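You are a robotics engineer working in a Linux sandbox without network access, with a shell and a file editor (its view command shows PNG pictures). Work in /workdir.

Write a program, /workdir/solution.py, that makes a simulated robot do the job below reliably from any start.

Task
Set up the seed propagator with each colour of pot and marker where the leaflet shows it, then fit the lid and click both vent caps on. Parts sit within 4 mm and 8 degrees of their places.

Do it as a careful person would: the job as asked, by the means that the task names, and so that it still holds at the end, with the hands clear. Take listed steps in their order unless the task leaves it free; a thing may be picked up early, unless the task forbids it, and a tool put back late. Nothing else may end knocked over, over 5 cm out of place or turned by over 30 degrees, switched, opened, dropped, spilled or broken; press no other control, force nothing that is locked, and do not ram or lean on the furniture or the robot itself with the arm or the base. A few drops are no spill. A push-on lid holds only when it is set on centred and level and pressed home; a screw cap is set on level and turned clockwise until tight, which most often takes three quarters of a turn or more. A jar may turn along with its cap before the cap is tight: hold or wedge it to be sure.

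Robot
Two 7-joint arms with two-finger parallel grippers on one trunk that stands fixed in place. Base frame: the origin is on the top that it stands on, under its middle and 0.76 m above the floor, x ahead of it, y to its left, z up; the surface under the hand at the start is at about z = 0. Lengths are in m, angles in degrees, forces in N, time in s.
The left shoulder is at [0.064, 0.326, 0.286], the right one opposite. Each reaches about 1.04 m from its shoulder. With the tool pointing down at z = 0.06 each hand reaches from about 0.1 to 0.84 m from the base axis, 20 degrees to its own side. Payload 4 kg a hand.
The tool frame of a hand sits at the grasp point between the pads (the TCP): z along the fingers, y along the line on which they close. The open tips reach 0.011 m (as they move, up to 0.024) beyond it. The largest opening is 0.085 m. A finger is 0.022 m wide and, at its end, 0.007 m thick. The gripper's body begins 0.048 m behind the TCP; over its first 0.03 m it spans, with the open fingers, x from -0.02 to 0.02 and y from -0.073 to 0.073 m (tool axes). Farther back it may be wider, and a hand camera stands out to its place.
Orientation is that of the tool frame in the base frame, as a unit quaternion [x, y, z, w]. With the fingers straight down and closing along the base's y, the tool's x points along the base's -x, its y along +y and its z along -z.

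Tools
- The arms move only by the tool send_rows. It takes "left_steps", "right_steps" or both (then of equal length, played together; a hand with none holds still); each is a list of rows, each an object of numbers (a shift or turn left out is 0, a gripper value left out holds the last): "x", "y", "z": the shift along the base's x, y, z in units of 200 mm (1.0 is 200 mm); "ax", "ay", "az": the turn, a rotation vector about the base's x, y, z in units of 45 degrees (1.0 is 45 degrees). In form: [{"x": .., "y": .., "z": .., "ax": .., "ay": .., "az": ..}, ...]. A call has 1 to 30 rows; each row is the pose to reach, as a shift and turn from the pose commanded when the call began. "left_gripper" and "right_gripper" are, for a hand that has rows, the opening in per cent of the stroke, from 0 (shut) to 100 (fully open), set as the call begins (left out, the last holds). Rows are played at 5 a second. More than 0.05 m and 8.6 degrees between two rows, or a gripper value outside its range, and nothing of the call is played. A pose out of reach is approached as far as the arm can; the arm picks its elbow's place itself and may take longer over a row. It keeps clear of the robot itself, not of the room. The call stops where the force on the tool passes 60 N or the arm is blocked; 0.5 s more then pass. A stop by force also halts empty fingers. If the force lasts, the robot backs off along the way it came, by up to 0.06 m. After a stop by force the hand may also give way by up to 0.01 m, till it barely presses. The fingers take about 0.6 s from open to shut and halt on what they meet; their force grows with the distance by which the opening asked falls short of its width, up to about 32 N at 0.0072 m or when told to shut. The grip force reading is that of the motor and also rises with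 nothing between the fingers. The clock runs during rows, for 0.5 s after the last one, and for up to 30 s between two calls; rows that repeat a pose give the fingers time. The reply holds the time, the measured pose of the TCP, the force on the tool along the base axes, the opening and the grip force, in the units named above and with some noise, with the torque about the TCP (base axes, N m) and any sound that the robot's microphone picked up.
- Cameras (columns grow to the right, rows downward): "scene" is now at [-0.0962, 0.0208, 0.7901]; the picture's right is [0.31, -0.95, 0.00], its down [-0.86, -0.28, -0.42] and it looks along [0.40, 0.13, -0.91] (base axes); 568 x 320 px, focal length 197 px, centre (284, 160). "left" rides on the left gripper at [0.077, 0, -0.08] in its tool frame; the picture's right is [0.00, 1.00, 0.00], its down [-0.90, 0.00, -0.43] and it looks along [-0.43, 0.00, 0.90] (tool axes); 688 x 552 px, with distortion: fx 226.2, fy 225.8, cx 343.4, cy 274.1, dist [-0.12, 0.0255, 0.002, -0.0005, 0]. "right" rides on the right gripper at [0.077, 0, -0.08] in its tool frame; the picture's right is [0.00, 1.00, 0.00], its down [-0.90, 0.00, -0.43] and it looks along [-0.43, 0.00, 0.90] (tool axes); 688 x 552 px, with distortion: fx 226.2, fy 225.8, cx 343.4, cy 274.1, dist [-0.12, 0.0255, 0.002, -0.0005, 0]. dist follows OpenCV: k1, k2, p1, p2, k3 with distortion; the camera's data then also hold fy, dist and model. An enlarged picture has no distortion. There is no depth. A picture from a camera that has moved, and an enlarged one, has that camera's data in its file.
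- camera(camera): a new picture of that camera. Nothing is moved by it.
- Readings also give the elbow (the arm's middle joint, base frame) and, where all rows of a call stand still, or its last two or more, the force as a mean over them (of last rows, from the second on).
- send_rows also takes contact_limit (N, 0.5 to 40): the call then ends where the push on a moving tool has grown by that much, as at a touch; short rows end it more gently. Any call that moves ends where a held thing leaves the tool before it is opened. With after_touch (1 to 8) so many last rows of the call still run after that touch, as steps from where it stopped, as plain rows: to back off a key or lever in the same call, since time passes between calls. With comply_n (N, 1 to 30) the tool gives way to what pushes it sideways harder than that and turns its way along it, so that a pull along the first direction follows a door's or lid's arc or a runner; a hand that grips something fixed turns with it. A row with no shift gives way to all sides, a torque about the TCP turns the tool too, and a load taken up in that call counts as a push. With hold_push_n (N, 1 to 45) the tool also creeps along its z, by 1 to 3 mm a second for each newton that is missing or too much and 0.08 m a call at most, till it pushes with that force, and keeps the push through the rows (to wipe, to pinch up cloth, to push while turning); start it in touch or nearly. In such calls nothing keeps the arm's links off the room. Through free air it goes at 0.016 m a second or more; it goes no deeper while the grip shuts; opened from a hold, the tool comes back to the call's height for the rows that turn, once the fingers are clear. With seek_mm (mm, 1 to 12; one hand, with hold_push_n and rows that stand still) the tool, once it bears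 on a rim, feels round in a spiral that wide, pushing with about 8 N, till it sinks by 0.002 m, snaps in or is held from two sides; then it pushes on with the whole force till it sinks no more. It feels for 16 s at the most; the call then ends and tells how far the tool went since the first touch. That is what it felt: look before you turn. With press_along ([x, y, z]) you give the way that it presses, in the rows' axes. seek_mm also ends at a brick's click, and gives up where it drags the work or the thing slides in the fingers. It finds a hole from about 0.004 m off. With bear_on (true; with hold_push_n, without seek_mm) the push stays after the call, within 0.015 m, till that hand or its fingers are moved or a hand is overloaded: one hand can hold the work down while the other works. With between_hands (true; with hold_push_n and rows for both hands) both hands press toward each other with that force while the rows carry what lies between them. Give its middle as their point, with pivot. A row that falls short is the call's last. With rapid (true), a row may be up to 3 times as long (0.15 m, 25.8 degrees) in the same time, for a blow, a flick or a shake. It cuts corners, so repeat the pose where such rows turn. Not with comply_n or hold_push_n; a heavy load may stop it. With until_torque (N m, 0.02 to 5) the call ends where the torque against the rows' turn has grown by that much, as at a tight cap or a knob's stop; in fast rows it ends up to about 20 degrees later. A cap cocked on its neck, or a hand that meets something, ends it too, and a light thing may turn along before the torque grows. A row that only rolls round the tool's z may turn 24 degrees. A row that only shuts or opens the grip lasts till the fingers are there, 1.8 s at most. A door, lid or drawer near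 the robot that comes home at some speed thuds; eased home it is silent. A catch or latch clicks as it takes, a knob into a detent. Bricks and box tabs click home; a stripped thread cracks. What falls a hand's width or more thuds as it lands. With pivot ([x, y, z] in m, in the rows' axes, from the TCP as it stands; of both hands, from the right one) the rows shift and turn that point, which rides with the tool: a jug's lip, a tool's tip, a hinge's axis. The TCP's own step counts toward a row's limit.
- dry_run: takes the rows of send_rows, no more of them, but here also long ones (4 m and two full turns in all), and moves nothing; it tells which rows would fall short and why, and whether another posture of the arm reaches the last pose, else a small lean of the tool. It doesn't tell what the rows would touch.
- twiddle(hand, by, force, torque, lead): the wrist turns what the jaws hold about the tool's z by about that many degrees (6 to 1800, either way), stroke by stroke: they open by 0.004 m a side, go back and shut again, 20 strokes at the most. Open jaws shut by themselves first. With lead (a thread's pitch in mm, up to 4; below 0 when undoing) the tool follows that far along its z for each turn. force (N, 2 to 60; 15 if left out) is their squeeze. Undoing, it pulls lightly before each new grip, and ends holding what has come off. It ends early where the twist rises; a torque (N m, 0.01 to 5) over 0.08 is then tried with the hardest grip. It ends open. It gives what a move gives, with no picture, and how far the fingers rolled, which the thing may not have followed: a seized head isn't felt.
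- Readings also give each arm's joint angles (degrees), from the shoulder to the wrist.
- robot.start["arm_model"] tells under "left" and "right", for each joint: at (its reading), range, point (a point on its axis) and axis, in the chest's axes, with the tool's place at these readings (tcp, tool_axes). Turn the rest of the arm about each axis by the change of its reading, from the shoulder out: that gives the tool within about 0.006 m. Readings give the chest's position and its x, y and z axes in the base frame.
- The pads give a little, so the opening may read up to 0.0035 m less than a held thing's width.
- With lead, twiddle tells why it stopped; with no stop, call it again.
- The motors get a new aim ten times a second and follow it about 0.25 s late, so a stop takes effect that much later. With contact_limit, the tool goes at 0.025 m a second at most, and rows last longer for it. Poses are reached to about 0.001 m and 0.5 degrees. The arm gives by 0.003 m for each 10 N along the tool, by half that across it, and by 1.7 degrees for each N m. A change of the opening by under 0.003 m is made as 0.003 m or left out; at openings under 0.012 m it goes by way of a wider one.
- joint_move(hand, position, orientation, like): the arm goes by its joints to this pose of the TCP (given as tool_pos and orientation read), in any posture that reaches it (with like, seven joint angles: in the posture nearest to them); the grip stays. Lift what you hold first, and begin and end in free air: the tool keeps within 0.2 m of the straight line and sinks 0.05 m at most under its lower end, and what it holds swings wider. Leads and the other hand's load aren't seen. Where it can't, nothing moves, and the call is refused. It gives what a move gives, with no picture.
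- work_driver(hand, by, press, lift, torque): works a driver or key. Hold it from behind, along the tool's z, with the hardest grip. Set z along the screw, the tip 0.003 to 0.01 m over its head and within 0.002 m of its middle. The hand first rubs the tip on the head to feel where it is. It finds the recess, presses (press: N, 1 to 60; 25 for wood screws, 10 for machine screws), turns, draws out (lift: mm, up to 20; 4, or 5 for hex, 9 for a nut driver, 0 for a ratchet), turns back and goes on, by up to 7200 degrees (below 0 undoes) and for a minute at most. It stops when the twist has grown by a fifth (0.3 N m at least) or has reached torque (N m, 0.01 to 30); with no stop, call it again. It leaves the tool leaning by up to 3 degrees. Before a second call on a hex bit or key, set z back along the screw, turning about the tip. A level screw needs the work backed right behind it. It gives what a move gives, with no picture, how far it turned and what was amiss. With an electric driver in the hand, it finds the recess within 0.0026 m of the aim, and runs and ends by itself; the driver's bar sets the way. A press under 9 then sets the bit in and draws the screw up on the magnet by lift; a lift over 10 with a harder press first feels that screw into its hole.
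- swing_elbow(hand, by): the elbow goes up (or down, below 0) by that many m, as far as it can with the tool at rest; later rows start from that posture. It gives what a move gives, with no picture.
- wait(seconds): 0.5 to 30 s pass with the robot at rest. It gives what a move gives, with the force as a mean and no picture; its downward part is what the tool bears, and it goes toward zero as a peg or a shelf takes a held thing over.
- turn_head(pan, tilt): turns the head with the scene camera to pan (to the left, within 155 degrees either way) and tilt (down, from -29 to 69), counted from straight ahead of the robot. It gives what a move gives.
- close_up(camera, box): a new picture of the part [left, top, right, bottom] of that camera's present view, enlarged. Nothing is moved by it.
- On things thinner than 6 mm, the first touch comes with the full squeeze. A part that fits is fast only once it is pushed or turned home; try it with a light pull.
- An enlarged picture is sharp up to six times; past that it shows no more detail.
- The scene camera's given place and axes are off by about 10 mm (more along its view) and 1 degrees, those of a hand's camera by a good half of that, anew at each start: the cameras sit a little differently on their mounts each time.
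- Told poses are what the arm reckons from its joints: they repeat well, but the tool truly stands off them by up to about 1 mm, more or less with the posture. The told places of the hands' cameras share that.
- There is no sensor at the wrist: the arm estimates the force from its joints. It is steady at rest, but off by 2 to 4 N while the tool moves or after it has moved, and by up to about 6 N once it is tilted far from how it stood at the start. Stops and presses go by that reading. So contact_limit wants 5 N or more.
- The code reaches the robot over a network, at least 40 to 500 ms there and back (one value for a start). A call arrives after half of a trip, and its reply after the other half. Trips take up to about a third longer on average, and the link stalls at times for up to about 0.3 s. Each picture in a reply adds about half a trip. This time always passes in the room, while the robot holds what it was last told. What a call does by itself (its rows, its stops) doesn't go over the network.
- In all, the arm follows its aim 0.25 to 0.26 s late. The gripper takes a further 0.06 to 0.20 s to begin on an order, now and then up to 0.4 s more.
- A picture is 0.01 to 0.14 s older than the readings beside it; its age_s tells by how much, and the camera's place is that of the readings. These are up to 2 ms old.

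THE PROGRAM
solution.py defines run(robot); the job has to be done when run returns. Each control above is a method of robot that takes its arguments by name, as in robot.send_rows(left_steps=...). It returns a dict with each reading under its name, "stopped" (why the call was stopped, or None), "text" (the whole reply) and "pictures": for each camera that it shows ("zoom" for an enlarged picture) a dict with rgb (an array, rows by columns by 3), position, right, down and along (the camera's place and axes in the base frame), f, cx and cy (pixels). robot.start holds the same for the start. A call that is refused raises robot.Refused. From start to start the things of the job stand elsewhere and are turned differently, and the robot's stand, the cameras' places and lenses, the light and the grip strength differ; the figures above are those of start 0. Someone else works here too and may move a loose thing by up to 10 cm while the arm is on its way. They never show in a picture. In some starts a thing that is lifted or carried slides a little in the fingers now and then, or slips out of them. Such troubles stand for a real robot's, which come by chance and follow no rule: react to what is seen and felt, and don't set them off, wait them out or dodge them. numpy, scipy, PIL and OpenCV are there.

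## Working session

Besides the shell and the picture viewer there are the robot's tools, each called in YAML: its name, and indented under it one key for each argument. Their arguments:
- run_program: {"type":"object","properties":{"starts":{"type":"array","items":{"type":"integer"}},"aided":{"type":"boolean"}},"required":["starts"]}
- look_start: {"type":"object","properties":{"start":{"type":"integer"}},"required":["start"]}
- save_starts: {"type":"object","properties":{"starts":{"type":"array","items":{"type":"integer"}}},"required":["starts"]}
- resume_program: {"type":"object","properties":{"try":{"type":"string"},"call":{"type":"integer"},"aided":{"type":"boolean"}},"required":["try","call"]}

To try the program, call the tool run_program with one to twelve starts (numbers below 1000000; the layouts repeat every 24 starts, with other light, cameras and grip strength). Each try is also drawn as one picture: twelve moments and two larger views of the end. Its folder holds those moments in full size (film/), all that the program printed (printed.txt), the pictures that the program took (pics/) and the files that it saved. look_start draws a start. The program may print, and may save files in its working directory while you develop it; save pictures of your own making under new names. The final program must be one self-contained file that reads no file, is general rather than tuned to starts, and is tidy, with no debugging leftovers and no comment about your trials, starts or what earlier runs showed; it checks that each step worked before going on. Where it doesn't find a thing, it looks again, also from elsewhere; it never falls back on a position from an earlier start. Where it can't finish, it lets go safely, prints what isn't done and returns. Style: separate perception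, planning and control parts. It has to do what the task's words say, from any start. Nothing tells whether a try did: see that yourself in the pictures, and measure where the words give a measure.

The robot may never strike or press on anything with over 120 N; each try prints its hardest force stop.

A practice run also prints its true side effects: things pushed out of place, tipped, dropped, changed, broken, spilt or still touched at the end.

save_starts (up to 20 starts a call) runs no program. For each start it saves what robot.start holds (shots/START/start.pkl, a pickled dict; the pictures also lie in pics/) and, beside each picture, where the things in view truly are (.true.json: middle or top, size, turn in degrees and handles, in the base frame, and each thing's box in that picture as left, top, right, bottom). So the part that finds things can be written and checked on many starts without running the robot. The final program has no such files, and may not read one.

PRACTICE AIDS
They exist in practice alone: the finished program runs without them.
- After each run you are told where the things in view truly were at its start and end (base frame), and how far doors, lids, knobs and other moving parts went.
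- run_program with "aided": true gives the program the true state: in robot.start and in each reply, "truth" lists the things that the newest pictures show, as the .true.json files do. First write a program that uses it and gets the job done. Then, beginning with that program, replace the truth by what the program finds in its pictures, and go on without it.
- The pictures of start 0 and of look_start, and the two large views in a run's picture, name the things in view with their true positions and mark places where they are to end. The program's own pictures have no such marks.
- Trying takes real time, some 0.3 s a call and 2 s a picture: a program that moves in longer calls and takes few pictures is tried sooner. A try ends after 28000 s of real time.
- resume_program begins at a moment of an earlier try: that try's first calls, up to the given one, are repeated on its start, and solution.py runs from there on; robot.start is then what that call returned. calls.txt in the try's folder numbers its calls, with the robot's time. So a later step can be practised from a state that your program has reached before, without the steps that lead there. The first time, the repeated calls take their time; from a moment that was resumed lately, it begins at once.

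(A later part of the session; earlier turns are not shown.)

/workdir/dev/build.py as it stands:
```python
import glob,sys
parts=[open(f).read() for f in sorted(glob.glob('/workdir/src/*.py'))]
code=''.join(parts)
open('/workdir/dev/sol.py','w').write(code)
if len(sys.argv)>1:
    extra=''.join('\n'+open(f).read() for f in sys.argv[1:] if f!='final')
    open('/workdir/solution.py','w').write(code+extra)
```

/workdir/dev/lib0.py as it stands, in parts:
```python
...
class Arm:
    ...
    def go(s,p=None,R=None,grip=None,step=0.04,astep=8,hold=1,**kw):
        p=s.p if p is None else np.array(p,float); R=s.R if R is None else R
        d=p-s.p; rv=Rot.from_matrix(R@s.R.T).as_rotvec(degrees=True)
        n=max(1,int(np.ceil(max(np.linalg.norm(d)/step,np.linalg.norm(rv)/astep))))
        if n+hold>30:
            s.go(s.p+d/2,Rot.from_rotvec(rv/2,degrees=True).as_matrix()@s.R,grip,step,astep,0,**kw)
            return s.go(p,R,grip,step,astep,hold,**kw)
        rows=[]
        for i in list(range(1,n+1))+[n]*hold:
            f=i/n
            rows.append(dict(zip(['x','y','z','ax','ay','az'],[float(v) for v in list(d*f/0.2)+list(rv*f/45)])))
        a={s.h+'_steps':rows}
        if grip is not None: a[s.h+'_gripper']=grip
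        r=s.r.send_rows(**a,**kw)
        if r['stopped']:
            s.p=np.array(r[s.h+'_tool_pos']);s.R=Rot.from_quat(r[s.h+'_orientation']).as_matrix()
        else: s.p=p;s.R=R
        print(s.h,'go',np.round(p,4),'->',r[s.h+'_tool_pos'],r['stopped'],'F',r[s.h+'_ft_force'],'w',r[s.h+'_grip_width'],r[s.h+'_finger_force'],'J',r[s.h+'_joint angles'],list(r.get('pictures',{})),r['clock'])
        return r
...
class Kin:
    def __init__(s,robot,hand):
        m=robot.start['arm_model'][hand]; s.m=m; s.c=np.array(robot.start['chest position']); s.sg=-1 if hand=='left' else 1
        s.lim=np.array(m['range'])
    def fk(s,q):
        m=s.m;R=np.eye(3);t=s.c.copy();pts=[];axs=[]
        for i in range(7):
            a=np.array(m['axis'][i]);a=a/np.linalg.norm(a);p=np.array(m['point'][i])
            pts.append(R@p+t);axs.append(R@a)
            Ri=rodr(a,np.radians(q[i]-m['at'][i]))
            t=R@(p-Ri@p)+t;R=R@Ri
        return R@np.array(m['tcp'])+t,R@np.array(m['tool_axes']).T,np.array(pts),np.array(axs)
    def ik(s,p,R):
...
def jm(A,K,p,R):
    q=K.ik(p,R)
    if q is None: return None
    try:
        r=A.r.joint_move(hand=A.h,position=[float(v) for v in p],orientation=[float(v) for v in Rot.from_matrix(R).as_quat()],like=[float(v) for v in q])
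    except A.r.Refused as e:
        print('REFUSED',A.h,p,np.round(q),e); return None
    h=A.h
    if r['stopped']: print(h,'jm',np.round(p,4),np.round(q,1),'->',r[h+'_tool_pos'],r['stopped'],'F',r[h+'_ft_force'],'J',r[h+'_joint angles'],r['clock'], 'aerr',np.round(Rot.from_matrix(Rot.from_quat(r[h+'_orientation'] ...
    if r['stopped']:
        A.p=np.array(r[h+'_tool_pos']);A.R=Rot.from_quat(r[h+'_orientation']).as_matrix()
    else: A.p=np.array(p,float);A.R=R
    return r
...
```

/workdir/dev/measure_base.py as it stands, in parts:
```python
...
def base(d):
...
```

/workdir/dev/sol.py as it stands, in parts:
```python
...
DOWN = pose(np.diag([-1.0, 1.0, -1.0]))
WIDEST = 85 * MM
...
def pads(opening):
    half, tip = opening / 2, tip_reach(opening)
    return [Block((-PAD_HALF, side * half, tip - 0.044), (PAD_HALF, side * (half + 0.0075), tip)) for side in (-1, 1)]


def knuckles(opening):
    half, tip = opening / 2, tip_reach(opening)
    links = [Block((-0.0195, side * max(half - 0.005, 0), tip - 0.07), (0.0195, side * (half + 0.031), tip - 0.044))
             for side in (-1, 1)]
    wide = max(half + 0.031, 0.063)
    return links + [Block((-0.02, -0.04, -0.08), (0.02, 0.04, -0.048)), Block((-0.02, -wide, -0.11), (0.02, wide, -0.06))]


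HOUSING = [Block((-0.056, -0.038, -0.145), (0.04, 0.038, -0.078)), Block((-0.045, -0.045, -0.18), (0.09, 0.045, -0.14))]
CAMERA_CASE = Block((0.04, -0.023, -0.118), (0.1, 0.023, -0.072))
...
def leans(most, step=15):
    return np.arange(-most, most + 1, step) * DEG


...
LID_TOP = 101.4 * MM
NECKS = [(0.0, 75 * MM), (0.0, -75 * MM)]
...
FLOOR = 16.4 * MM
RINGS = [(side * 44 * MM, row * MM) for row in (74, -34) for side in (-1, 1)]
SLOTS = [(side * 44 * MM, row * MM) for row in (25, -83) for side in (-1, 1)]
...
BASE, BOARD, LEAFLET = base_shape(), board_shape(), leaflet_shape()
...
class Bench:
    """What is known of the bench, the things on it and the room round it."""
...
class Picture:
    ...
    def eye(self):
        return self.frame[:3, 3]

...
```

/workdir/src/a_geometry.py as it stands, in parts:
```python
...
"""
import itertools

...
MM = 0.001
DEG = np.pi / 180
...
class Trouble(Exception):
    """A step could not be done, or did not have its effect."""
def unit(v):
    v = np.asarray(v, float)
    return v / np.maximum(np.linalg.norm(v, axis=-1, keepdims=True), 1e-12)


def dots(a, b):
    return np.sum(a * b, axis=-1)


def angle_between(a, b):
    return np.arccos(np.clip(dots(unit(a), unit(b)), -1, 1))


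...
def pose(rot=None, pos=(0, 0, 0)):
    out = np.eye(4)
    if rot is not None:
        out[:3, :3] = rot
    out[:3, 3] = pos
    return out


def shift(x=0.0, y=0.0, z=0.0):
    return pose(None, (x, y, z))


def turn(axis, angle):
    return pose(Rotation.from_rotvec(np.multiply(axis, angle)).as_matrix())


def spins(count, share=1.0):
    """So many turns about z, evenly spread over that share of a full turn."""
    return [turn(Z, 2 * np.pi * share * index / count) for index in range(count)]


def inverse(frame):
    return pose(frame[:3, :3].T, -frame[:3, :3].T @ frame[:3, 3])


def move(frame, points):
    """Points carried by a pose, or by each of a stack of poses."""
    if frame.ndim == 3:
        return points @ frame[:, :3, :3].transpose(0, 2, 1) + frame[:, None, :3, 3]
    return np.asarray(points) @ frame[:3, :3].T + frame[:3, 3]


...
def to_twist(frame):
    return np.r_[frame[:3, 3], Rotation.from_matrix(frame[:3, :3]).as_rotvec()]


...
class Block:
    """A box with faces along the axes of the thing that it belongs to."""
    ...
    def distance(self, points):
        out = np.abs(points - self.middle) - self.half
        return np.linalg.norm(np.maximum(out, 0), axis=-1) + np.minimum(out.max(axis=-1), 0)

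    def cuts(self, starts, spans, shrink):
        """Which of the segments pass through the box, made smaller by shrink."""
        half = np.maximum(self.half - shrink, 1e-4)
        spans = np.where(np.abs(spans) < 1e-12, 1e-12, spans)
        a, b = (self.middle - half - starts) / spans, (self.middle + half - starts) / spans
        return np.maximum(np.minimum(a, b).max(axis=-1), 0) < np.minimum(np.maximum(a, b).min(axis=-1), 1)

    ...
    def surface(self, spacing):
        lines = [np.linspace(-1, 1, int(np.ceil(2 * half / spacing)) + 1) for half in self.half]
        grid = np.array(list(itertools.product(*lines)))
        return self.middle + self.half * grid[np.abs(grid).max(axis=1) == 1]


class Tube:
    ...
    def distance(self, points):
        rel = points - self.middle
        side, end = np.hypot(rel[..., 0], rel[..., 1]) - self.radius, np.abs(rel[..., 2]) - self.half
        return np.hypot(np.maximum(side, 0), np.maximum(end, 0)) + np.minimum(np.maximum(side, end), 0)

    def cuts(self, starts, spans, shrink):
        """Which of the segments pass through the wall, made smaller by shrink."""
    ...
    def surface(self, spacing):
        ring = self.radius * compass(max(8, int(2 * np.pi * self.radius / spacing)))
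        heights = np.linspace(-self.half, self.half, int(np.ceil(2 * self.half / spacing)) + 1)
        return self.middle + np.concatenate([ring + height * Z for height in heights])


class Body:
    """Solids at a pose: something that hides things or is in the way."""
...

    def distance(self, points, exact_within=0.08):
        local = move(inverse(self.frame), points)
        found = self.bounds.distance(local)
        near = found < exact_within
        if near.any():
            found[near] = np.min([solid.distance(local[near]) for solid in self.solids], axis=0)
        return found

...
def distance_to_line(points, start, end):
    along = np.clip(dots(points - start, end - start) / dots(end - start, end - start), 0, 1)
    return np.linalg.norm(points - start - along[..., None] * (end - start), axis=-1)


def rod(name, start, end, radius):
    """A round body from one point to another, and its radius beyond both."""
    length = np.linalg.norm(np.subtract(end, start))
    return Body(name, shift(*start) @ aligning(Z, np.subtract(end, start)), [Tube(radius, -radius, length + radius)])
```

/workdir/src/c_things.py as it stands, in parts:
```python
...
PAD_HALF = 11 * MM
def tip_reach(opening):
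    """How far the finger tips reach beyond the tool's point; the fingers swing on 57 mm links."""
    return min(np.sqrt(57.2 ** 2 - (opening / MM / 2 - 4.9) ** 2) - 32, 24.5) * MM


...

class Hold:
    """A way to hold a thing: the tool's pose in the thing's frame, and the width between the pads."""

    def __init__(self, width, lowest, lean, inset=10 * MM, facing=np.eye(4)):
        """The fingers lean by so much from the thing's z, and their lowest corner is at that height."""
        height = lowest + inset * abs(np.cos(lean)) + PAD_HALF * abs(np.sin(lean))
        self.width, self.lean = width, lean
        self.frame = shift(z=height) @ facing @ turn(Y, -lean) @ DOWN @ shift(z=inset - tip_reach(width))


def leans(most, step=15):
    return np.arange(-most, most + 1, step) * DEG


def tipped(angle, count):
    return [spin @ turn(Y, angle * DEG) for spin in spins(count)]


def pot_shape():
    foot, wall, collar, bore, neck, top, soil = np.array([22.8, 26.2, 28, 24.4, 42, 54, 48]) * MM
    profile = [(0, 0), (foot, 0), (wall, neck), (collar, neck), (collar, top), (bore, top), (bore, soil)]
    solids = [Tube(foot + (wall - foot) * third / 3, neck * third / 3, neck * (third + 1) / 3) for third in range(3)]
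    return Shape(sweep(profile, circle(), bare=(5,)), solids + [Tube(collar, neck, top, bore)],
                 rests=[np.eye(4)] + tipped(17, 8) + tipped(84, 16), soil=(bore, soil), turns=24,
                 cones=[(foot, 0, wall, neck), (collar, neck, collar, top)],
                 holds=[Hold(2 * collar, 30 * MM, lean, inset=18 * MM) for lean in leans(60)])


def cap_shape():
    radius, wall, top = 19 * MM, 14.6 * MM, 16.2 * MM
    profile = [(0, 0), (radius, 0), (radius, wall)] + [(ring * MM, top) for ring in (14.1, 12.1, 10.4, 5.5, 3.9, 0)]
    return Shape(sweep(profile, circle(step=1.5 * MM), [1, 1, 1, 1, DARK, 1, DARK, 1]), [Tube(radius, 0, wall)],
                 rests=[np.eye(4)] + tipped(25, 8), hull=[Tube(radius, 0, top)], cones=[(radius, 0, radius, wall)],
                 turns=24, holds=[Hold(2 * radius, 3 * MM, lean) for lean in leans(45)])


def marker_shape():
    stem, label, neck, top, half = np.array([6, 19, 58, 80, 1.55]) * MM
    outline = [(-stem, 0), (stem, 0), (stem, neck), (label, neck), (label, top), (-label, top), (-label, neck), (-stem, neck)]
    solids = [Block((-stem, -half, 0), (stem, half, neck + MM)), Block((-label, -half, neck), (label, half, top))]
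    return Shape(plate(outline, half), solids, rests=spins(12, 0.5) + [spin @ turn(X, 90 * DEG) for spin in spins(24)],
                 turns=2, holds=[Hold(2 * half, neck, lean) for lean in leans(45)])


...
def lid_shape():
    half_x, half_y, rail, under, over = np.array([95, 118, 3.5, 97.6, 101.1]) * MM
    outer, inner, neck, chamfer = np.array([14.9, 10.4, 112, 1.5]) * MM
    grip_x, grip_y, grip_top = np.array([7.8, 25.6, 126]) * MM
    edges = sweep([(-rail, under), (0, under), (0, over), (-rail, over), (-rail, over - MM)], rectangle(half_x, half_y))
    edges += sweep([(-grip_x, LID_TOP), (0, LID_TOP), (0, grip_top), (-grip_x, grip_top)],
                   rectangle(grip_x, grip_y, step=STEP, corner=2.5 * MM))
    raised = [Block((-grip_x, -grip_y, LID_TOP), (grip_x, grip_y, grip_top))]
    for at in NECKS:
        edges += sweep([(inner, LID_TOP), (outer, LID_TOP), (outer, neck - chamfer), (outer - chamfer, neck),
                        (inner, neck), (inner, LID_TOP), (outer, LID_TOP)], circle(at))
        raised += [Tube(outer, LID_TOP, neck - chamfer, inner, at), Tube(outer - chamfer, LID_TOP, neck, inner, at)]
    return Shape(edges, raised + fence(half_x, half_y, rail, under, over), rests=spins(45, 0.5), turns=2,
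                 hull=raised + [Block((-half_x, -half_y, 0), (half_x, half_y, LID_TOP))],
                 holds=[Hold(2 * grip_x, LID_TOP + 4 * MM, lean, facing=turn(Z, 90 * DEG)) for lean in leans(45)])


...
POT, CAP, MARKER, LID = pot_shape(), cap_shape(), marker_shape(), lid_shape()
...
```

```bash
cd /workdir; cat > src/g_planning.py <<'E'


# ======================================================================================
# Planning
# ======================================================================================

BACK_OFF = 0.075    # from where the hand looks at a thing and goes straight in
CARRY = 0.115       # height of a carried thing's underside
TRANSIT = 0.012     # room to spare on the way from place to place
CAMERA_AT = np.array([0.077, 0, -0.08])


class Chain:
    """The joints of one arm. Angles are in radians, and every method takes a stack of postures or poses."""

    def __init__(self, model, chest):
        self.points, self.axes = move(chest, model["point"]), unit(model["axis"]) @ chest[:3, :3].T
        self.tool = chest @ pose(Rotation.from_matrix(np.transpose(model["tool_axes"])).as_matrix(), model["tcp"])
        self.at, (self.low, self.high) = np.radians(model["at"]), np.radians(model["range"]).T
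        self.upper, self.fore = np.linalg.norm(self.points[[3, 5]] - self.points[[1, 3]], axis=1)
        self.hand = np.linalg.norm(self.tool[:3, 3] - self.points[5])
        self.shoulder = np.r_[self.points[0, :2], self.points[1, 2]]

    def forward(self, joints):
        """The tool's pose, and a point on each joint's axis and that axis."""
        frames, points, axes = np.tile(np.eye(4), (len(joints), 1, 1)), [], []
        for point, axis, angles in zip(self.points, self.axes, (joints - self.at).T):
            points.append(frames[:, :3, :3] @ point + frames[:, :3, 3])
            axes.append(frames[:, :3, :3] @ axis)
            step = np.tile(np.eye(4), (len(joints), 1, 1))
            step[:, :3, :3] = Rotation.from_rotvec(angles[:, None] * axis).as_matrix()
            step[:, :3, 3] = point - step[:, :3, :3] @ point
            frames = frames @ step
        return frames @ self.tool, np.stack(points, axis=1), np.stack(axes, axis=1)

    def guess(self, frames):
        """Postures with the elbow up that nearly reach the poses."""
        reach = frames[:, :3, 3] - self.hand * frames[:, :3, 2] - self.shoulder
        span = np.clip(np.linalg.norm(reach, axis=1), 0.2, self.upper + self.fore - 0.01)
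        joints = np.zeros((len(frames), 7))
        joints[:, 0] = np.sign(self.axes[0, 2]) * np.arctan2(reach[:, 1], reach[:, 0])
        joints[:, 1] = angle_between(reach, Z) - np.arccos((self.upper ** 2 + span ** 2 - self.fore ** 2) / (2 * self.upper * span))
        joints[:, 3] = np.arccos((span ** 2 - self.upper ** 2 - self.fore ** 2) / (2 * self.upper * self.fore))
        tools, _, axes = self.forward(joints)
        basis = np.stack([np.cross(axes[:, 5], axes[:, 4]), axes[:, 5], axes[:, 4]], axis=2)
        rest = basis.transpose(0, 2, 1) @ frames[:, :3, :3] @ tools[:, :3, :3].transpose(0, 2, 1) @ basis
        roll = np.arctan2(rest[:, 1, 2], rest[:, 0, 2])
        flip = np.abs(roll) > 110 * DEG
        joints[:, 4] = roll + np.pi * flip
        joints[:, 5] = np.arccos(np.clip(rest[:, 2, 2], -1, 1)) * np.where(flip, -1, 1)
        joints[:, 6] = np.sign(dots(axes[:, 4], axes[:, 6])) * np.arctan2(rest[:, 2, 1], -rest[:, 2, 0]) + np.pi * flip
        return (joints + np.pi) % (2 * np.pi) - np.pi

    def solve(self, frames, seeds=None):
        """The postures next to the seeds that reach the poses with the upper arm's roll kept, and which do."""
        joints = self.guess(frames) if seeds is None else np.array(np.broadcast_to(seeds, (len(frames), 7)))
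        for _ in range(12):
            tools, points, axes = self.forward(joints)
            turns = Rotation.from_matrix(frames[:, :3, :3] @ tools[:, :3, :3].transpose(0, 2, 1)).as_rotvec()
            miss = np.c_[frames[:, :3, 3] - tools[:, :3, 3], 0.3 * turns]
            effect = np.concatenate([np.cross(axes, tools[:, None, :3, 3] - points), 0.3 * axes], axis=2)
            effect[:, 2] = 0
            step = (effect @ np.linalg.solve(effect.transpose(0, 2, 1) @ effect + 1e-5 * np.eye(6), miss[..., None]))[..., 0]
            joints += step / np.maximum(np.abs(step).max(axis=1, keepdims=True) / 0.4, 1)
        within = (joints > self.low + 2 * DEG) & (joints < self.high - 2 * DEG)
        return joints, (np.abs(miss).max(axis=1) < 1e-4) & within.all(axis=1)

    def strain(self, joints):
        """A cost for postures near a joint's limit or with the elbow or wrist nearly straight."""
        spare = np.minimum(joints - self.low, self.high - joints)
        spare = np.c_[spare, np.abs(joints[:, 5]) - 8 * DEG, joints[:, 3] - 15 * DEG]
        return 40 * (np.maximum(1 - spare / (14 * DEG), 0) ** 2).sum(axis=1)


def hand_probes(openings):
    """Points on the hand with the fingers at each of these openings, and the room that each point needs."""
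    groups = [(HOUSING + [CAMERA_CASE], 0.035, 0.01), (knuckles(max(openings)), 0.02, 0.004)]
    groups += [(pads(opening), 0.008, MM) for opening in openings]
    points = [np.concatenate([block.surface(spacing) for block in blocks]) for blocks, spacing, _ in groups]
    return np.concatenate(points), np.concatenate([np.full(len(part), group[2]) for part, group in zip(points, groups)])


def clearances(chain, joints, bodies, openings, load=None):
    """The room to spare between an arm, with the points of its load, and each body; the last row is to itself."""
    tools, points, _ = chain.forward(joints)
    probes, needs = hand_probes(openings)
    if load is not None:
        probes, needs = np.r_[probes, load], np.r_[needs, np.full(len(load), 2 * MM)]
    probes = move(tools, probes)
    own = np.minimum(*(distance_to_line(probes, points[:, None, 1], end) for end in (points[:, None, 3], chain.shoulder * (1, 1, 0))))
    own = (own - needs).min(axis=1) - 0.055
    corners = [points[:, 1], points[:, 3], points[:, 5], tools[:, :3, 3] - 0.2 * tools[:, :3, 2]]
    links = np.concatenate([np.linspace(a, b, 7, axis=1)[:, 1:] for a, b in zip(corners, corners[1:])], axis=1)
    probes, needs = np.concatenate([probes, links], axis=1), np.r_[needs, np.repeat([0.065, 0.06, 0.055], 6)]
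    return np.array([(body.distance(probes) - needs).min(axis=1) for body in bodies] + [own])


def raised(frames, rise):
    return shift(z=rise) @ frames


def backed(frames, distance):
    return frames @ shift(z=-distance)


def rise_to_carry(shape, frame):
    return max(CARRY - move(frame, shape.corners)[:, 2].min(), 0.04)


class Planner:
    """Chooses holds, camera views and the ways between them. It moves nothing."""

    def __init__(self, bench, arms):
        self.bench, self.arms = bench, arms

    def obstacles(self, arm, without=()):
        others = [body for other in self.arms if other is not arm for body in other.bodies()]
        return self.bench.room() + self.bench.bodies([*without, arm.load]) + others

    def home(self, arm, roll=0.0):
        """A posture with the hand high above the bench in front of its own shoulder."""
        joints, _ = arm.chain.solve((shift(0.33, arm.chain.shoulder[1], 0.3) @ turn(Z, np.pi) @ DOWN)[None])
        return np.r_[joints[0, :6], roll]

    def route(self, arm, goal):
        """Postures to go through, one after the other, that take the arm to the goal clear of everything."""
        ends = np.array([arm.joints, goal])
        bodies = self.obstacles(arm) + [Body("low air", np.eye(4), [Block((-1, -2, -1), (2, 2, 0.075))])]
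        load = None if arm.load is None else move(arm.held, arm.load.shape.surface)
        need = np.minimum(clearances(arm.chain, ends, bodies, [arm.opening], load).min(axis=1) - 3 * MM, TRANSIT)
        for detour in self._detours(arm, ends):
            path = [ends[0], *detour, ends[1]]
            samples = np.concatenate([np.linspace(a, b, int(np.abs(b - a).max() / (3 * DEG)) + 3) for a, b in zip(path, path[1:])])
            if np.all(clearances(arm.chain, samples, bodies, [arm.opening], load).min(axis=1) >= need):
                return path[1:]
        raise Trouble(f"no clear way for the {arm.side} arm")

    def _detours(self, arm, ends):
        yield []
        tools, lifted = arm.chain.forward(ends)[0], []
        for rise in (0.03, 0.06, 0.1, 0.15):
            joints, reached = arm.chain.solve(raised(tools, rise), ends)
            lifted.append(np.where(reached[:, None], joints, ends))
            yield from (lifted[-1][:1], lifted[-1][1:], lifted[-1])
        middles = [self.home(arm, roll) for roll in (ends[:, 6].mean(), *ends[:, 6])]
        scatter = np.random.default_rng(0).normal(size=(40, 7)) * (30, 15, 0, 15, 15, 15, 40) * DEG
        middles += list(np.clip((middles[0] + ends.mean(axis=0)) / 2 + scatter, arm.chain.low + 0.1, arm.chain.high - 0.1))
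        for middle in middles:
            yield [middle]
            yield [lifted[1][0], middle, lifted[1][1]]

    def rate(self, arm, frames, openings, bodies, rise):
        """The cost of working at each tool pose, going in and out along the fingers and straight up and down.

        Returns the costs, endless where it cannot be done, and the postures when backed off and when raised.
        """
        joints, possible = arm.chain.solve(frames)
        costs = np.where(possible, 0.3 * angle_between(frames[:, :3, 2], -Z) / DEG, np.inf)
        tight, strain, postures = np.full(len(frames), 0.015), np.zeros(len(frames)), []
        flat = np.array([body.name == "top" or body.name.startswith("board") for body in bodies] + [False])
        for station in (frames, backed(frames, BACK_OFF / 2), raised(frames, rise / 3), backed(frames, BACK_OFF), raised(frames, rise)):
            live = np.flatnonzero(np.isfinite(costs))
            postures.append(joints.copy())
            if len(live):
                postures[-1][live], reached = arm.chain.solve(station[live], joints[live])
                room = clearances(arm.chain, postures[-1][live], bodies, openings)
                steady = np.abs(postures[-1] - joints)[live].max(axis=1) < 45 * DEG
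                costs[live[~(reached & steady & (room.min(axis=0) > 0))]] = np.inf
                tight[live] = np.minimum(tight[live], room[~flat].min(axis=0))
                strain[live] = np.maximum(strain[live], arm.chain.strain(postures[-1][live]))
        travel = np.abs(joints - arm.joints).max(axis=1) / DEG
        return costs + 60 * (1 - tight / 0.015) ** 2 + strain + 0.04 * travel, postures[3], postures[4]

    def _holds(self, arm, thing, frame, gap):
        """The costs of every hold of a thing at this pose, by hold and by turn, with the tool's poses and postures."""
        shape, bodies = thing.shape, self.obstacles(arm, [thing])
        found = []
        for hold in shape.holds:
            tools = frame @ np.array(shape.turns) @ hold.frame
            openings = [hold.width, min(hold.width + 2 * gap, WIDEST)]
            costs, postures, _ = self.rate(arm, tools, openings, bodies, rise_to_carry(shape, frame))
            found.append((costs, tools, postures))
        return [np.array(column) for column in zip(*found)]

    def grasp(self, thing, goal):
        """The best way to take a thing such that the same hand can put it at the goal."""
        options = []
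        for arm in self.arms:
            taking, tools, postures = self._holds(arm, thing, thing.frame, TAKE_GAP)
            if np.isfinite(taking).any():
                putting = self._holds(arm, thing, goal, PUT_GAP)[0].min(axis=1)
                costs = taking + (putting + [0.5 * abs(hold.lean) / DEG for hold in thing.shape.holds])[:, None]
                best = np.unravel_index(np.argmin(costs), costs.shape)
                options.append(Grasp(costs[best], arm, thing.shape.holds[best[0]], tools[best], postures[best]))
        options = [option for option in options if np.isfinite(option.cost)]
        return min(options, key=lambda option: option.cost, default=None)

    def delivery(self, arm, goal):
        """How to turn the held thing at its goal, and the posture in which it hangs above it."""
        shape = arm.load.shape
        goals = goal @ np.array(shape.turns)
        costs, _, postures = self.rate(arm, goals @ inverse(arm.held), [arm.opening, min(arm.opening + 2 * PUT_GAP, WIDEST)],
                                       self.obstacles(arm), rise_to_carry(shape, goal))
        if not np.isfinite(costs).any():
            raise Trouble(f"the {arm.load.name} cannot be put there as it is held")
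        return goals[np.argmin(costs)], postures[np.argmin(costs)]

    def view(self, arms, points, distance, wish, openness=1.0, without=()):
        """An arm and a posture from which its camera sees the points, looking about along the wished direction."""
        target, options = np.mean(points, axis=0), []
        turned = np.array([spin @ turn(Y, -lean) @ DOWN for lean in leans(60) for spin in spins(18)])
        rays = turned[:, :3, :3] @ unit((-0.15, 0, 1))
        tools = turned.copy()
        tools[:, :3, 3] = target - distance * rays - turned[:, :3, :3] @ CAMERA_AT
        for arm in arms:
            joints, possible = arm.chain.solve(tools)
            off = angle_between(rays[:, None], np.atleast_2d(wish)).min(axis=1) / DEG
            live = np.flatnonzero(possible & (off < 50))
            if not len(live):
                continue
            room = clearances(arm.chain, joints[live], self.obstacles(arm), [arm.opening]).min(axis=0)
            eyes = np.repeat(target - distance * rays[live], len(points), axis=0)
            hidden = np.any([body.cuts(np.tile(points, (len(live), 1)), eyes, shrink=MM)
                             for body in self.obstacles(arm, without) + arm.bodies()[:1]], axis=0)
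            costs = (off[live] + 100 * openness * hidden.reshape(len(live), -1).mean(axis=1) + arm.chain.strain(joints[live])
                     + 30 * np.maximum(1 - room / 0.04, 0) ** 2 + 0.05 * np.abs(joints[live] - arm.joints).max(axis=1) / DEG)
            options += [(cost, arm, posture) for cost, spare, posture in zip(costs, room, joints[live]) if spare > TRANSIT]
        if not options:
            raise Trouble("no place to look from")
        return min(options, key=lambda option: option[0])[1:]


TAKE_GAP, PUT_GAP = 7 * MM, 4.5 * MM    # between each pad and the thing, before it is taken and once it is let go
Grasp = namedtuple("Grasp", "cost arm hold tool posture")
E
cat > src/h_control.py <<'E'


# ======================================================================================
# Control
# ======================================================================================

class Machine:
    """The robot's controls; each reply updates what is known of both arms."""

    def __init__(self, robot):
        self.robot = robot
        chest = pose(np.transpose(robot.start["chest axes"]), robot.start["chest position"])
        self.arms = [Arm(self, side, Chain(robot.start["arm_model"][side], chest)) for side in ("left", "right")]
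        self._note(robot.start)

    def _note(self, reply):
        for arm in self.arms:
            arm.note(reply)
        return reply

    def call(self, control, **arguments):
        try:
            return self._note(getattr(self.robot, control)(**arguments))
        except self.robot.Refused as refusal:
            raise Trouble(f"{control} was refused: {refusal}") from refusal


class Arm:
    """One arm: its readings, what it holds (load, at the pose held in the tool's frame) and its plain moves."""

    def __init__(self, machine, side, chain):
        self.machine, self.side, self.chain = machine, side, chain
        self.load = self.held = self.tool = self.joints = self.opening = self.force = self.squeeze = None

    def note(self, reply):
        if f"{self.side}_tool_pos" in reply:
            self.tool = pose(Rotation.from_quat(reply[f"{self.side}_orientation"]).as_matrix(), reply[f"{self.side}_tool_pos"])
            self.joints = np.radians(reply[f"{self.side}_joint angles"])
            self.opening = np.clip(reply[f"{self.side}_grip_width"], 0, WIDEST)
            self.force, self.squeeze = np.array(reply[f"{self.side}_ft_force"]), reply[f"{self.side}_finger_force"]
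            if self.load is not None:
                self.load.frame = self.tool @ self.held

    def bodies(self):
        """The column, the links and the hand; the camera's case comes last."""
        points = self.chain.forward(self.joints[None])[1][0]
        corners = [self.chain.shoulder * (1, 1, 0), points[1], points[3], points[5], move(self.tool, -0.22 * Z)]
        links = [rod(f"{self.side} arm", a, b, 0.052) for a, b in zip(corners, corners[1:])]
        return links + [Body(f"{self.side} hand", self.tool, solids)
                        for solids in (pads(self.opening) + knuckles(self.opening) + HOUSING, [CAMERA_CASE])]

    def _send(self, twists, **options):
        scale = np.repeat([0.2, 45 * DEG], 3)
        rows = [dict(zip(("x", "y", "z", "ax", "ay", "az"), (twist / scale).tolist())) for twist in twists]
        return self.machine.call("send_rows", **{f"{self.side}_steps": rows}, **options)

    def slide(self, target, step=0.025, **options):
        """Goes straight to a pose, so far with each row. Returns why it stopped short, or None."""
        twist = np.r_[target[:3, 3] - self.tool[:3, 3], to_twist(target @ inverse(self.tool))[3:]]
        count = int(np.clip(max(np.linalg.norm(twist[:3]) / step, np.linalg.norm(twist[3:]) / (5 * DEG)) + 1, 1, 29))
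        return self._send([twist * min(row / count, 1) for row in range(1, count + 2)], **options)["stopped"]

    def grip(self, opening):
        self._send([np.zeros(6)] * 2, **{f"{self.side}_gripper": float(np.clip(100 * opening / WIDEST, 0, 100))})

    def push(self, force, rows=10, **options):
        """Presses straight down with so many newtons. Returns the reply."""
        return self._send([np.zeros(6)] * rows, hold_push_n=force, press_along=[0, 0, -1], **options)

    def follow(self, route):
        """Goes through these postures, by legs short enough for the arm to take them as they were planned."""
        for posture in route:
            legs = int(np.max(np.abs(posture - self.joints) / (np.array([60, 40, 60, 40, 60, 60, 100]) * DEG))) + 1
            if np.abs(posture - self.joints).max() < 0.2 * DEG:
                continue
            for joints in np.linspace(self.joints, posture, legs + 1)[1:]:
                tool = self.chain.forward(joints[None])[0][0]
                reply = self.machine.call("joint_move", hand=self.side, position=tool[:3, 3].tolist(),
                                          orientation=Rotation.from_matrix(tool[:3, :3]).as_quat().tolist(),
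                                          like=np.degrees(joints).tolist())
                if reply["stopped"]:
                    raise Trouble(f"the {self.side} arm stopped on its way: {reply['stopped']}")
E
sed -i 's/^import itertools$/import itertools\nfrom collections import namedtuple/' src/a_geometry.py
python3 dev/build.py
cat > dev/fake.py <<'E'
"""offline helpers: a start's robot stub and truth -> bench"""
import pickle,json,numpy as np
from sol import *
class Stub:
    class Refused(Exception): pass
    def __init__(s,n): s.start=pickle.load(open(f'/workdir/shots/{n}/start.pkl','rb'))
def truths(n):
    th={}
    for c in ['scene','left','right']:
        for t in json.load(open(f'/workdir/shots/{n}/pics/000_{c}.true.json'))['things']: th[(t['name'],tuple(t['centre']))]=t
    return list(th.values())
MK=dict(kale='blue',pea='red',lettuce='yellow',leek='white')
def thing_of(bench,t,used=()):
    n=t['name']
    if n.endswith('seed pot'): return bench.pots[n.split()[0]]
    if 'marker' in n: return bench.markers[MK[n.split()[0]]]
    if n=='vent cap': return [c for c in bench.caps if c not in used][0]
    if n=='propagator base': return bench.base
    if n=='propagator lid': return bench.lid
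    if n=='leaflet': return bench.leaflet
    if n=='seed pot board': return bench.boards[0]
    if n=='lid board': return bench.boards[1]
def true_frame(th,t):
    c=np.array(t['centre']);R=turn(Z,t['yaw']*DEG)
    if th.shape is LEAFLET: R=R@turn(X,-36*DEG)
    elif t.get('tilt'): R=R@turn(Y,t['tilt']*DEG)
    if th.shape is BOARD: c[2]=0.005
    return shift(*c)@R@shift(*-th.shape.middle)
def seed(bench,ts):
    used=[]
    for t in ts:
        th=thing_of(bench,t,used)
        if th is not None: used.append(th);th.frame=true_frame(th,t)
E
cat > dev/t_plan.py <<'E'
from fake import *
import time,sys
np.set_printoptions(precision=0,suppress=True,linewidth=200)
def setq(a,q): a.joints=q;a.tool=a.chain.forward(q[None])[0][0]
for n in map(int,sys.argv[1:]):
    m=Machine(Stub(n));b=Bench();ts=truths(n);seed(b,ts);P=Planner(b,m.arms)
    by=b.base.frame[1,3]
    y0=[t['centre'][1] for t in ts if t['name'].startswith('kale')][0]-0.408
    b.left_end=0.653+y0;b.right_end=-0.655+y0
    if b.leaflet.frame is None: b.leaflet.frame=shift(.46,by,0)@turn(Z,-90*DEG)@turn(X,-36*DEG)
    t0=time.time();out=[]
    for a in m.arms:
        try: r=P.route(a,P.home(a,np.clip(a.joints[6],-2,2)));setq(a,r[-1]);out.append(f'home{len(r)}')
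        except Trouble as e: out.append(str(e))
    goals=[(b.pots[c],shift(*RINGS[i],FLOOR)) for i,c in enumerate(('yellow','blue','white','red'))]+[(b.markers[c],shift(*SLOTS[i],FLOOR)) for i,c in enumerate(('yellow','blue','white','red'))]+[(b.lid,shift(z=FLOOR))]+[(c,shift(*NECKS[i],FLOOR+LID_TOP)) for i,c in enumerate(b.caps)]
    for th,g in goals:
        g=b.base.frame@g
        if th.frame is None: out.append('?');continue
        G=P.grasp(th,g)
        out.append(f"{th.name[0]}:{G.arm.side[0].upper()}{G.hold.lean/DEG:.0f}/{G.cost:.0f}" if G else th.name+' NONE')
        th.frame=g
    print(n,' '.join(out),round(time.time()-t0),'s')
E
cd dev; timeout 550 python3 t_plan.py 0 1 4 5
```

```text
0 home4 home1 y:L0/8 b:L45/131 w:L30/49 r:L0/15 y:L0/19 b:L0/19 w:L0/22 r:L0/20 l:R15/24 v:R0/52 v:L30/88 20 s
1 home1 home1 y:L0/13 b:L30/56 w:R0/18 r:L0/8 y:L0/20 b:L0/20 w:R0/20 r:L0/19 l:R15/27 v:R-15/66 v:R-15/67 24 s
4 home2 home1 y:L15/28 b:L30/88 w:L30/65 r:L0/13 y:L0/19 b:L0/19 w:L0/20 r:L0/20 l:R30/40 v:L-15/65 v:R0/50 23 s
5 home1 home1 yellow pot NONE b:L15/47 w:L15/39 r:L0/17 y:L0/18 b:L0/18 w:L-15/34 r:L0/19 l:R0/6 v:L15/66 v:R0/53 15 s
```

```bash
cd /workdir/dev; python3 - <<'E'
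from fake import *
np.set_printoptions(precision=0,suppress=True,linewidth=220)
for n in range(24):
    d=[t for t in truths(n) if 'drawer' in t['name']]
    h=np.array([t['handles'][0] for t in d if t.get('handles')])
    if len(h): print(n,(h.min(0)*1000),(h.max(0)*1000),end=' | ')
print()
def setq(a,q): a.joints=q;a.tool=a.chain.forward(q[None])[0][0]
n=5
m=Machine(Stub(n));b=Bench();ts=truths(n);seed(b,ts);P=Planner(b,m.arms);b.left_end=.703;b.right_end=-.605
for a in m.arms: setq(a,P.home(a))
th=b.pots['yellow'];print(th.frame*1000)
a=m.arms[0]
print(P._holds(a,th,th.frame,TAKE_GAP)[0])
print(P._holds(a,th,b.base.frame@shift(*RINGS[0],FLOOR),PUT_GAP)[0])
for lean in (1,7):
  for k in (0,12):
    T=th.frame@th.shape.turns[k]@th.shape.holds[lean].frame
    q,ok=a.chain.solve(T[None]);B=P.obstacles(a,[th]);c=clearances(a.chain,q,B,[.056,.07])[:,0]
    print(lean,k,ok,q/DEG,[(x.name,round(v*1000)) for x,v in zip(B+[th],c) if v<.015])
E
```

```text
0 [540.   5. 376.] [540. 434. 376.] | 1 [ 540. -145.  376.] [540. 284. 376.] | 2 [540. 198. 376.] [540. 484. 376.] | 3 [540. -45. 376.] [540. 384. 376.] | 4 [540. -45. 376.] [540. 384. 376.] | 5 [540.  55. 376.] [540. 341. 376.] | 6 [ 540. -145.  376.] [540.  -2. 376.] | 7 [540.  98. 376.] [540. 241. 376.] | 8 [540. -95. 376.] [540. 334. 376.] | 9 [540.  55. 376.] [540. 341. 376.] | 10 [540. -45. 376.] [540. 241. 376.] | 11 [540.  98. 376.] [540. 241. 376.] | 12 [ 540. -145.  376.] [540. 284. 376.] | 13 [540. -45. 376.] [540. 384. 376.] | 14 [ 540. -145.  376.] [540. 141. 376.] | 15 [540.  55. 376.] [540. 484. 376.] | 16 [540. 198. 376.] [540. 484. 376.] | 17 [540. -45. 376.] [540. 241. 376.] | 18 [540. -45. 376.] [540. 385. 376.] | 19 [ 540. -145.  376.] [540. 284. 376.] | 20 [ 540. -145.  376.] [ 540. -145.  376.] | 21 [540.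   5. 376.] [540. 434. 376.] | 22 [540. -45. 376.] [540. 241. 376.] | 23 [540. -45. 376.] [540.  99. 376.] | 
[[ 100. -292.  951.  270.]
 [  31.  956.  291.  544.]
 [-995.    0.  105.   22.]
 [   0.    0.    0. 1000.]]
[[inf inf inf inf inf inf inf inf inf inf inf inf inf inf inf inf inf inf inf inf inf inf inf inf]
 [inf inf inf inf inf inf inf inf inf inf inf inf inf inf inf inf inf inf inf inf inf inf inf inf]
 [inf inf inf inf inf inf inf inf inf inf inf inf inf inf inf inf inf inf inf inf inf inf inf inf]
 [inf inf inf inf inf inf inf inf inf inf inf inf inf inf inf inf inf inf inf inf inf inf inf inf]
 [inf inf inf inf inf inf inf inf inf inf inf inf inf inf inf inf inf inf inf inf inf inf inf inf]
 [inf inf inf inf inf inf inf inf inf inf inf inf inf inf inf inf inf inf inf inf inf inf inf inf]
 [inf inf inf inf inf inf inf inf inf inf inf inf inf inf inf inf inf inf inf inf inf inf inf inf]
 [inf inf inf inf inf inf inf inf inf inf inf inf inf inf inf inf inf inf inf inf inf inf inf inf]
 [inf inf inf inf inf inf inf inf inf inf inf inf inf inf inf inf inf inf inf inf inf inf inf inf]]
[[48. 55. inf inf inf inf inf inf inf inf inf inf inf inf inf inf inf inf inf inf inf 55. 34. 51.]
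 [24. 28. inf inf inf inf inf inf inf inf inf 70. inf inf inf inf inf inf inf inf inf 26. 23. 23.]
 [19. 19. 31. inf inf inf inf inf inf inf 18. 19. 30. inf inf inf inf inf inf 43. 21. 18. 18. 19.]
 [14. 14. 17. inf inf 28. 14. 14. 14. 13. 13. 13. 15. 31. inf inf inf inf 43. 20. 13. 13. 13. 14.]
 [ 8.  9. 10. 23. inf 10.  9.  9.  8.  8.  7.  6.  6.  5.  5.  5.  5.  5.  5.  5.  6.  7.  7.  8.]
 [13. 30. inf inf inf inf 42. 19. 11. 10. 10. 10. 10. 10.  9. 10. 10.  9.  9.  9.  9. 10. 10. 10.]
 [26. inf inf inf inf inf inf 38. 17. 15. 15. 15. 14. 14. 14. inf inf inf inf inf inf inf inf inf]
 [33. inf inf inf inf inf inf inf 46. 44. 44. 32. 38. 32. inf inf inf inf inf inf inf inf inf inf]
 [inf inf inf inf inf inf inf inf inf inf inf inf inf inf inf inf inf inf inf inf inf inf inf inf]]
1 0 [False] [[ -32.  124.    0.   10.   71.  168. -119.]] [('top', -229), ('blue marker', -3), ('yellow pot', -35)]
1 12 [ True] [[-33.  55.   0.  89.  10.  74.  10.]] [('top', 6), ('drawers', -20)]
7 0 [ True] [[ -33.   55.    0.   89.   10.   74. -170.]] [('top', 6), ('drawers', -20)]
7 12 [False] [[-32. 124.   0.  10.  71. 168.  61.]] [('top', -229), ('blue marker', -2), ('yellow pot', -35)]
```

```bash
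cd /workdir; python3 - <<'E'
p='src/c_things.py';s=open(p).read()
a=s.index('class Hold:');b=s.index('def leans(')
s=s[:a]+'''class Hold:
    """A way to hold a thing: the tool's pose in the thing's frame, and the width between the pads.

    The fingers lean by so much from the thing's z, and cross it at that height, inset from their tips.
    """

    def __init__(self, width, height, lean, inset=10 * MM, facing=np.eye(4)):
        self.width, self.lean = width, lean
        self.frame = shift(z=height) @ facing @ turn(Y, -lean) @ DOWN @ shift(z=inset - tip_reach(width))

    @classmethod
    def above(cls, width, lowest, lean, inset=10 * MM, facing=np.eye(4)):
        """The hold in which the pads' lowest corner is at the given height."""
        return cls(width, lowest + inset * abs(np.cos(lean)) + PAD_HALF * abs(np.sin(lean)), lean, inset, facing)


'''+s[b:]
s=s.replace("holds=[Hold(2 * collar, 30 * MM, lean, inset=18 * MM) for lean in leans(60)]","holds=[Hold(2 * collar, (neck + top) / 2, lean, inset=17 * MM) for lean in leans(90)]")
s=s.replace("holds=[Hold(2 * radius, 3","holds=[Hold.above(2 * radius, 3").replace("holds=[Hold(2 * half, neck","holds=[Hold.above(2 * half, neck").replace("holds=[Hold(2 * grip_x,","holds=[Hold.above(2 * grip_x,")
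open(p,'w').write(s)
p='src/g_planning.py';s=open(p).read()
a=s.index('def clearances(');b=s.index('def raised(')
s=s[:a]+'''def clearances(chain, joints, bodies, openings, load=None, ample=0.04):
    """The room to spare between an arm, with the points of its load, and each body; the last row is to itself."""
    tools, points, _ = chain.forward(joints)
    probes, needs = hand_probes(openings)
    if load is not None:
        probes, needs = np.r_[probes, load], np.r_[needs, np.full(len(load), 2 * MM)]
    middle = (probes.min(axis=0) + probes.max(axis=0)) / 2
    reach = np.max(np.linalg.norm(probes - middle, axis=1) + needs)
    probes, middles = move(tools, probes), move(tools, middle[None])[:, 0]
    corners = [points[:, 1], points[:, 3], points[:, 5], tools[:, :3, 3] - 0.2 * tools[:, :3, 2]]
    links = np.concatenate([np.linspace(a, b, 7, axis=1)[:, 1:] for a, b in zip(corners, corners[1:])], axis=1)
    rooms = []
    for body in bodies:
        room = (body.distance(links, exact_within=0.11) - np.repeat([0.065, 0.06, 0.055], 6)).min(axis=1)
        near = body.distance(middles, exact_within=0) < reach + ample
        if near.any():
            room[near] = np.minimum(room[near], (body.distance(probes[near], exact_within=ample) - needs).min(axis=1))
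        rooms.append(room)
    own = [distance_to_line(probes[:, ::3], points[:, None, 1], end) for end in (points[:, None, 3], chain.shoulder * (1, 1, 0))]
    return np.minimum(rooms + [(np.minimum(*own) - needs[::3]).min(axis=1) - 0.055], ample)


'''+s[b:]
s=s.replace("CARRY = 0.115       # height of a carried thing's underside\n","")
s=s.replace("    return max(CARRY - move(frame, shape.corners)[:, 2].min(), 0.04)","    \"\"\"How far to lift a thing so that it passes over the pots, and the lid over the markers too.\"\"\"\n    return max((0.115 if shape is LID else 0.09) - move(frame, shape.corners)[:, 2].min(), 0.04)")
s=s.replace("TAKE_GAP, PUT_GAP = 7 * MM, 4.5 * MM    # between each pad and the thing, before it is taken and once it is let go\nGrasp = namedtuple(\"Grasp\", \"cost arm hold tool posture\")\n","").rstrip()+"\n"
s=s.replace("CAMERA_AT = np.array([0.077, 0, -0.08])\n","TAKE_GAP = 7 * MM   # between each pad and a thing before it is taken\nPUT_GAP = 4.5 * MM  # and once it is let go\nCAMERA_AT = np.array([0.077, 0, -0.08])\n\nGrasp = namedtuple(\"Grasp\", \"cost arm hold tool posture\")\n")
s=s.replace("def hand_probes(openings):","@lru_cache(maxsize=64)\ndef hand_probes(*openings):").replace("hand_probes(openings)\n    if load","hand_probes(*np.round(openings, 3))\n    if load")
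a=s.index('        shape, bodies = thing.shape, self.obstacles(arm, [thing])');b=s.index('    def grasp(')
s=s[:a]+'''        shape, bodies = thing.shape, self.obstacles(arm, [thing])
        tools = np.array([frame @ np.array(shape.turns) @ hold.frame for hold in shape.holds])
        widths, costs, postures = np.array([hold.width for hold in shape.holds]), np.zeros(tools.shape[:2]), np.zeros((*tools.shape[:2], 7))
        for width in set(widths):
            rated = self.rate(arm, tools[widths == width].reshape(-1, 4, 4), [width, min(width + 2 * gap, WIDEST)], bodies, rise_to_carry(shape, frame))
            costs[widths == width], postures[widths == width] = rated[0].reshape(-1, len(shape.turns)), rated[1].reshape(-1, len(shape.turns), 7)
        return costs, tools, postures

'''+s[b:]
open(p,'w').write(s)
p='src/a_geometry.py';s=open(p).read()
s=s.replace("from collections import namedtuple\n","from collections import namedtuple\nfrom functools import lru_cache\n")
s=s.replace("        return np.linalg.norm(np.maximum(out, 0), axis=-1) + np.minimum(out.max(axis=-1), 0)","        beyond = np.maximum(out, 0)\n        return np.sqrt(dots(beyond, beyond)) + np.minimum(np.maximum(np.maximum(out[..., 0], out[..., 1]), out[..., 2]), 0)")
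s=s.replace("    return np.sum(a * b, axis=-1)","    return np.einsum(\"...i,...i->...\", a, b)")
s=s.replace("exact_within=0.08):","exact_within=0.05):")
open(p,'w').write(s)
E
python3 dev/build.py; cd dev;  (timeout 560 python3 t_plan.py 0 1 2 3 4 5 6 7 8 9 10 11 > /tmp/p1 & timeout 560 python3 t_plan.py 12 13 14 15 16 17 18 19 20 21 22 23 > /tmp/p2; wait); cat /tmp/p1 /tmp/p2
```

```text
0 home4 home1 y:L0/6 b:L15/105 w:L30/55 r:L0/13 y:L0/19 b:L0/19 w:L0/22 r:L0/19 l:R15/24 v:R0/52 v:L30/88 5 s
1 home1 home1 y:L0/11 b:L30/61 w:R0/16 r:L0/6 y:L0/20 b:L0/19 w:R0/20 r:L0/19 l:R15/27 v:R-15/66 v:R-15/67 5 s
2 home1 home1 y:L0/5 b:L30/55 w:L15/34 r:L-15/27 y:L0/18 b:L0/18 w:L0/24 r:L0/18 l:R-15/20 vent cap 1 NONE v:R15/98 4 s
3 home1 home1 y:L15/29 b:L30/56 w:L0/6 r:L0/20 y:L0/19 b:L0/19 w:L0/20 r:L0/20 l:R30/61 vent cap 1 NONE v:R0/51 4 s
4 home2 home1 y:L15/31 b:L15/101 w:L30/71 r:L0/11 y:L0/19 b:L0/19 w:L0/20 r:L0/20 l:R30/40 v:L-15/65 v:R0/50 5 s
5 home1 home1 yellow pot NONE b:L0/49 w:L15/42 r:L0/15 y:L0/18 b:L0/18 w:L-15/34 r:L0/19 l:R0/6 v:L15/66 v:R0/52 4 s
6 home1 home1 y:L15/32 b:L30/67 w:R0/7 r:L0/6 y:L0/20 b:L0/19 w:R0/20 r:L0/20 l:R15/23 v:L0/88 v:R15/68 5 s
7 home1 home1 y:L0/8 b:L30/51 w:R30/50 r:L-15/29 y:L0/19 b:L0/19 w:L0/20 r:L0/20 l:R15/24 v:L-30/82 vent cap 2 NONE 4 s
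8 home1 home1 yellow pot NONE b:R15/44 w:L30/72 r:L0/13 y:L0/20 b:L0/19 w:R0/20 r:L0/20 l:R15/24 v:R0/53 v:R0/50 5 s
9 home1 home1 y:L0/5 b:R0/34 w:L45/84 r:L-15/28 y:L0/18 b:L0/18 w:L-15/32 r:L0/19 l:R0/5 v:L-15/65 v:R0/51 4 s
10 home1 home1 y:L15/35 b:L15/68 w:R15/84 r:L0/20 y:L0/19 b:L0/19 w:L0/20 r:L0/20 l:R15/22 vent cap 1 NONE v:R-15/66 4 s
11 home1 home1 y:L0/14 b:L15/63 w:L15/41 r:L0/18 y:L0/19 b:L0/19 w:L0/20 r:L0/20 l:R0/9 v:L0/51 v:R15/76 5 s
12 home1 home1 y:L15/35 b:R0/18 w:R15/27 r:L0/7 y:L0/20 b:L0/19 w:L0/21 r:L0/20 l:R0/24 v:R15/66 v:R45/143 5 s
13 home1 home1 y:L0/11 b:R0/19 white pot NONE r:L0/16 y:L0/19 b:L0/19 w:L0/20 r:L0/20 l:R15/25 v:R45/115 v:R-30/80 4 s
14 home1 home1 y:L15/30 b:R15/28 w:R15/31 r:L0/19 y:L0/21 b:L0/20 w:R0/18 r:L0/20 l:R15/25 v:R15/69 v:R0/49 5 s
15 home1 home1 y:L15/30 b:L15/61 w:L15/46 r:L0/14 y:L0/18 b:L0/18 w:L0/22 r:L0/18 l:R0/4 v:L30/112 v:R15/68 4 s
16 home1 home1 y:L0/13 b:L15/57 w:L30/52 r:L0/14 y:L0/18 b:L0/18 w:L-15/33 r:L0/18 l:L15/23 v:L30/122 vent cap 2 NONE 4 s
17 home4 home1 y:L0/11 b:L15/41 w:R0/9 r:L0/17 y:L0/19 b:L0/19 w:L0/20 r:L0/20 l:R15/24 v:R30/112 v:R45/119 5 s
18 home1 home1 y:L15/31 b:L15/92 w:L30/55 r:R15/29 y:L0/19 b:L0/19 w:L0/20 r:L0/20 l:R30/90 v:L45/104 v:R0/51 4 s
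19 home1 home1 y:R15/34 b:L0/7 w:R0/7 r:L0/15 y:L0/20 b:L0/19 w:L0/20 r:L0/20 l:R-15/34 vent cap 1 NONE v:R0/57 5 s
20 home1 home1 y:L15/31 b:R-15/31 w:R-15/28 r:R0/6 y:L0/20 b:L0/19 w:R0/20 r:L0/19 l:R-15/36 v:R0/91 v:R0/50 5 s
21 home1 home1 y:L0/13 b:L15/67 w:L15/41 r:L-15/26 y:L0/18 b:L0/19 w:L0/22 r:L0/19 l:R15/27 v:L-15/66 v:L15/70 4 s
22 home1 home1 y:L0/10 b:L15/27 w:R15/54 r:R15/29 y:L0/19 b:L0/19 w:L0/20 r:L0/20 l:R-15/21 v:R15/71 v:R0/72 4 s
23 home1 home1 y:L15/32 b:R-15/26 w:L45/68 r:L-15/27 y:L0/19 b:L0/19 w:L0/20 r:L0/20 l:R15/24 v:L-15/67 v:R0/51 5 s
```

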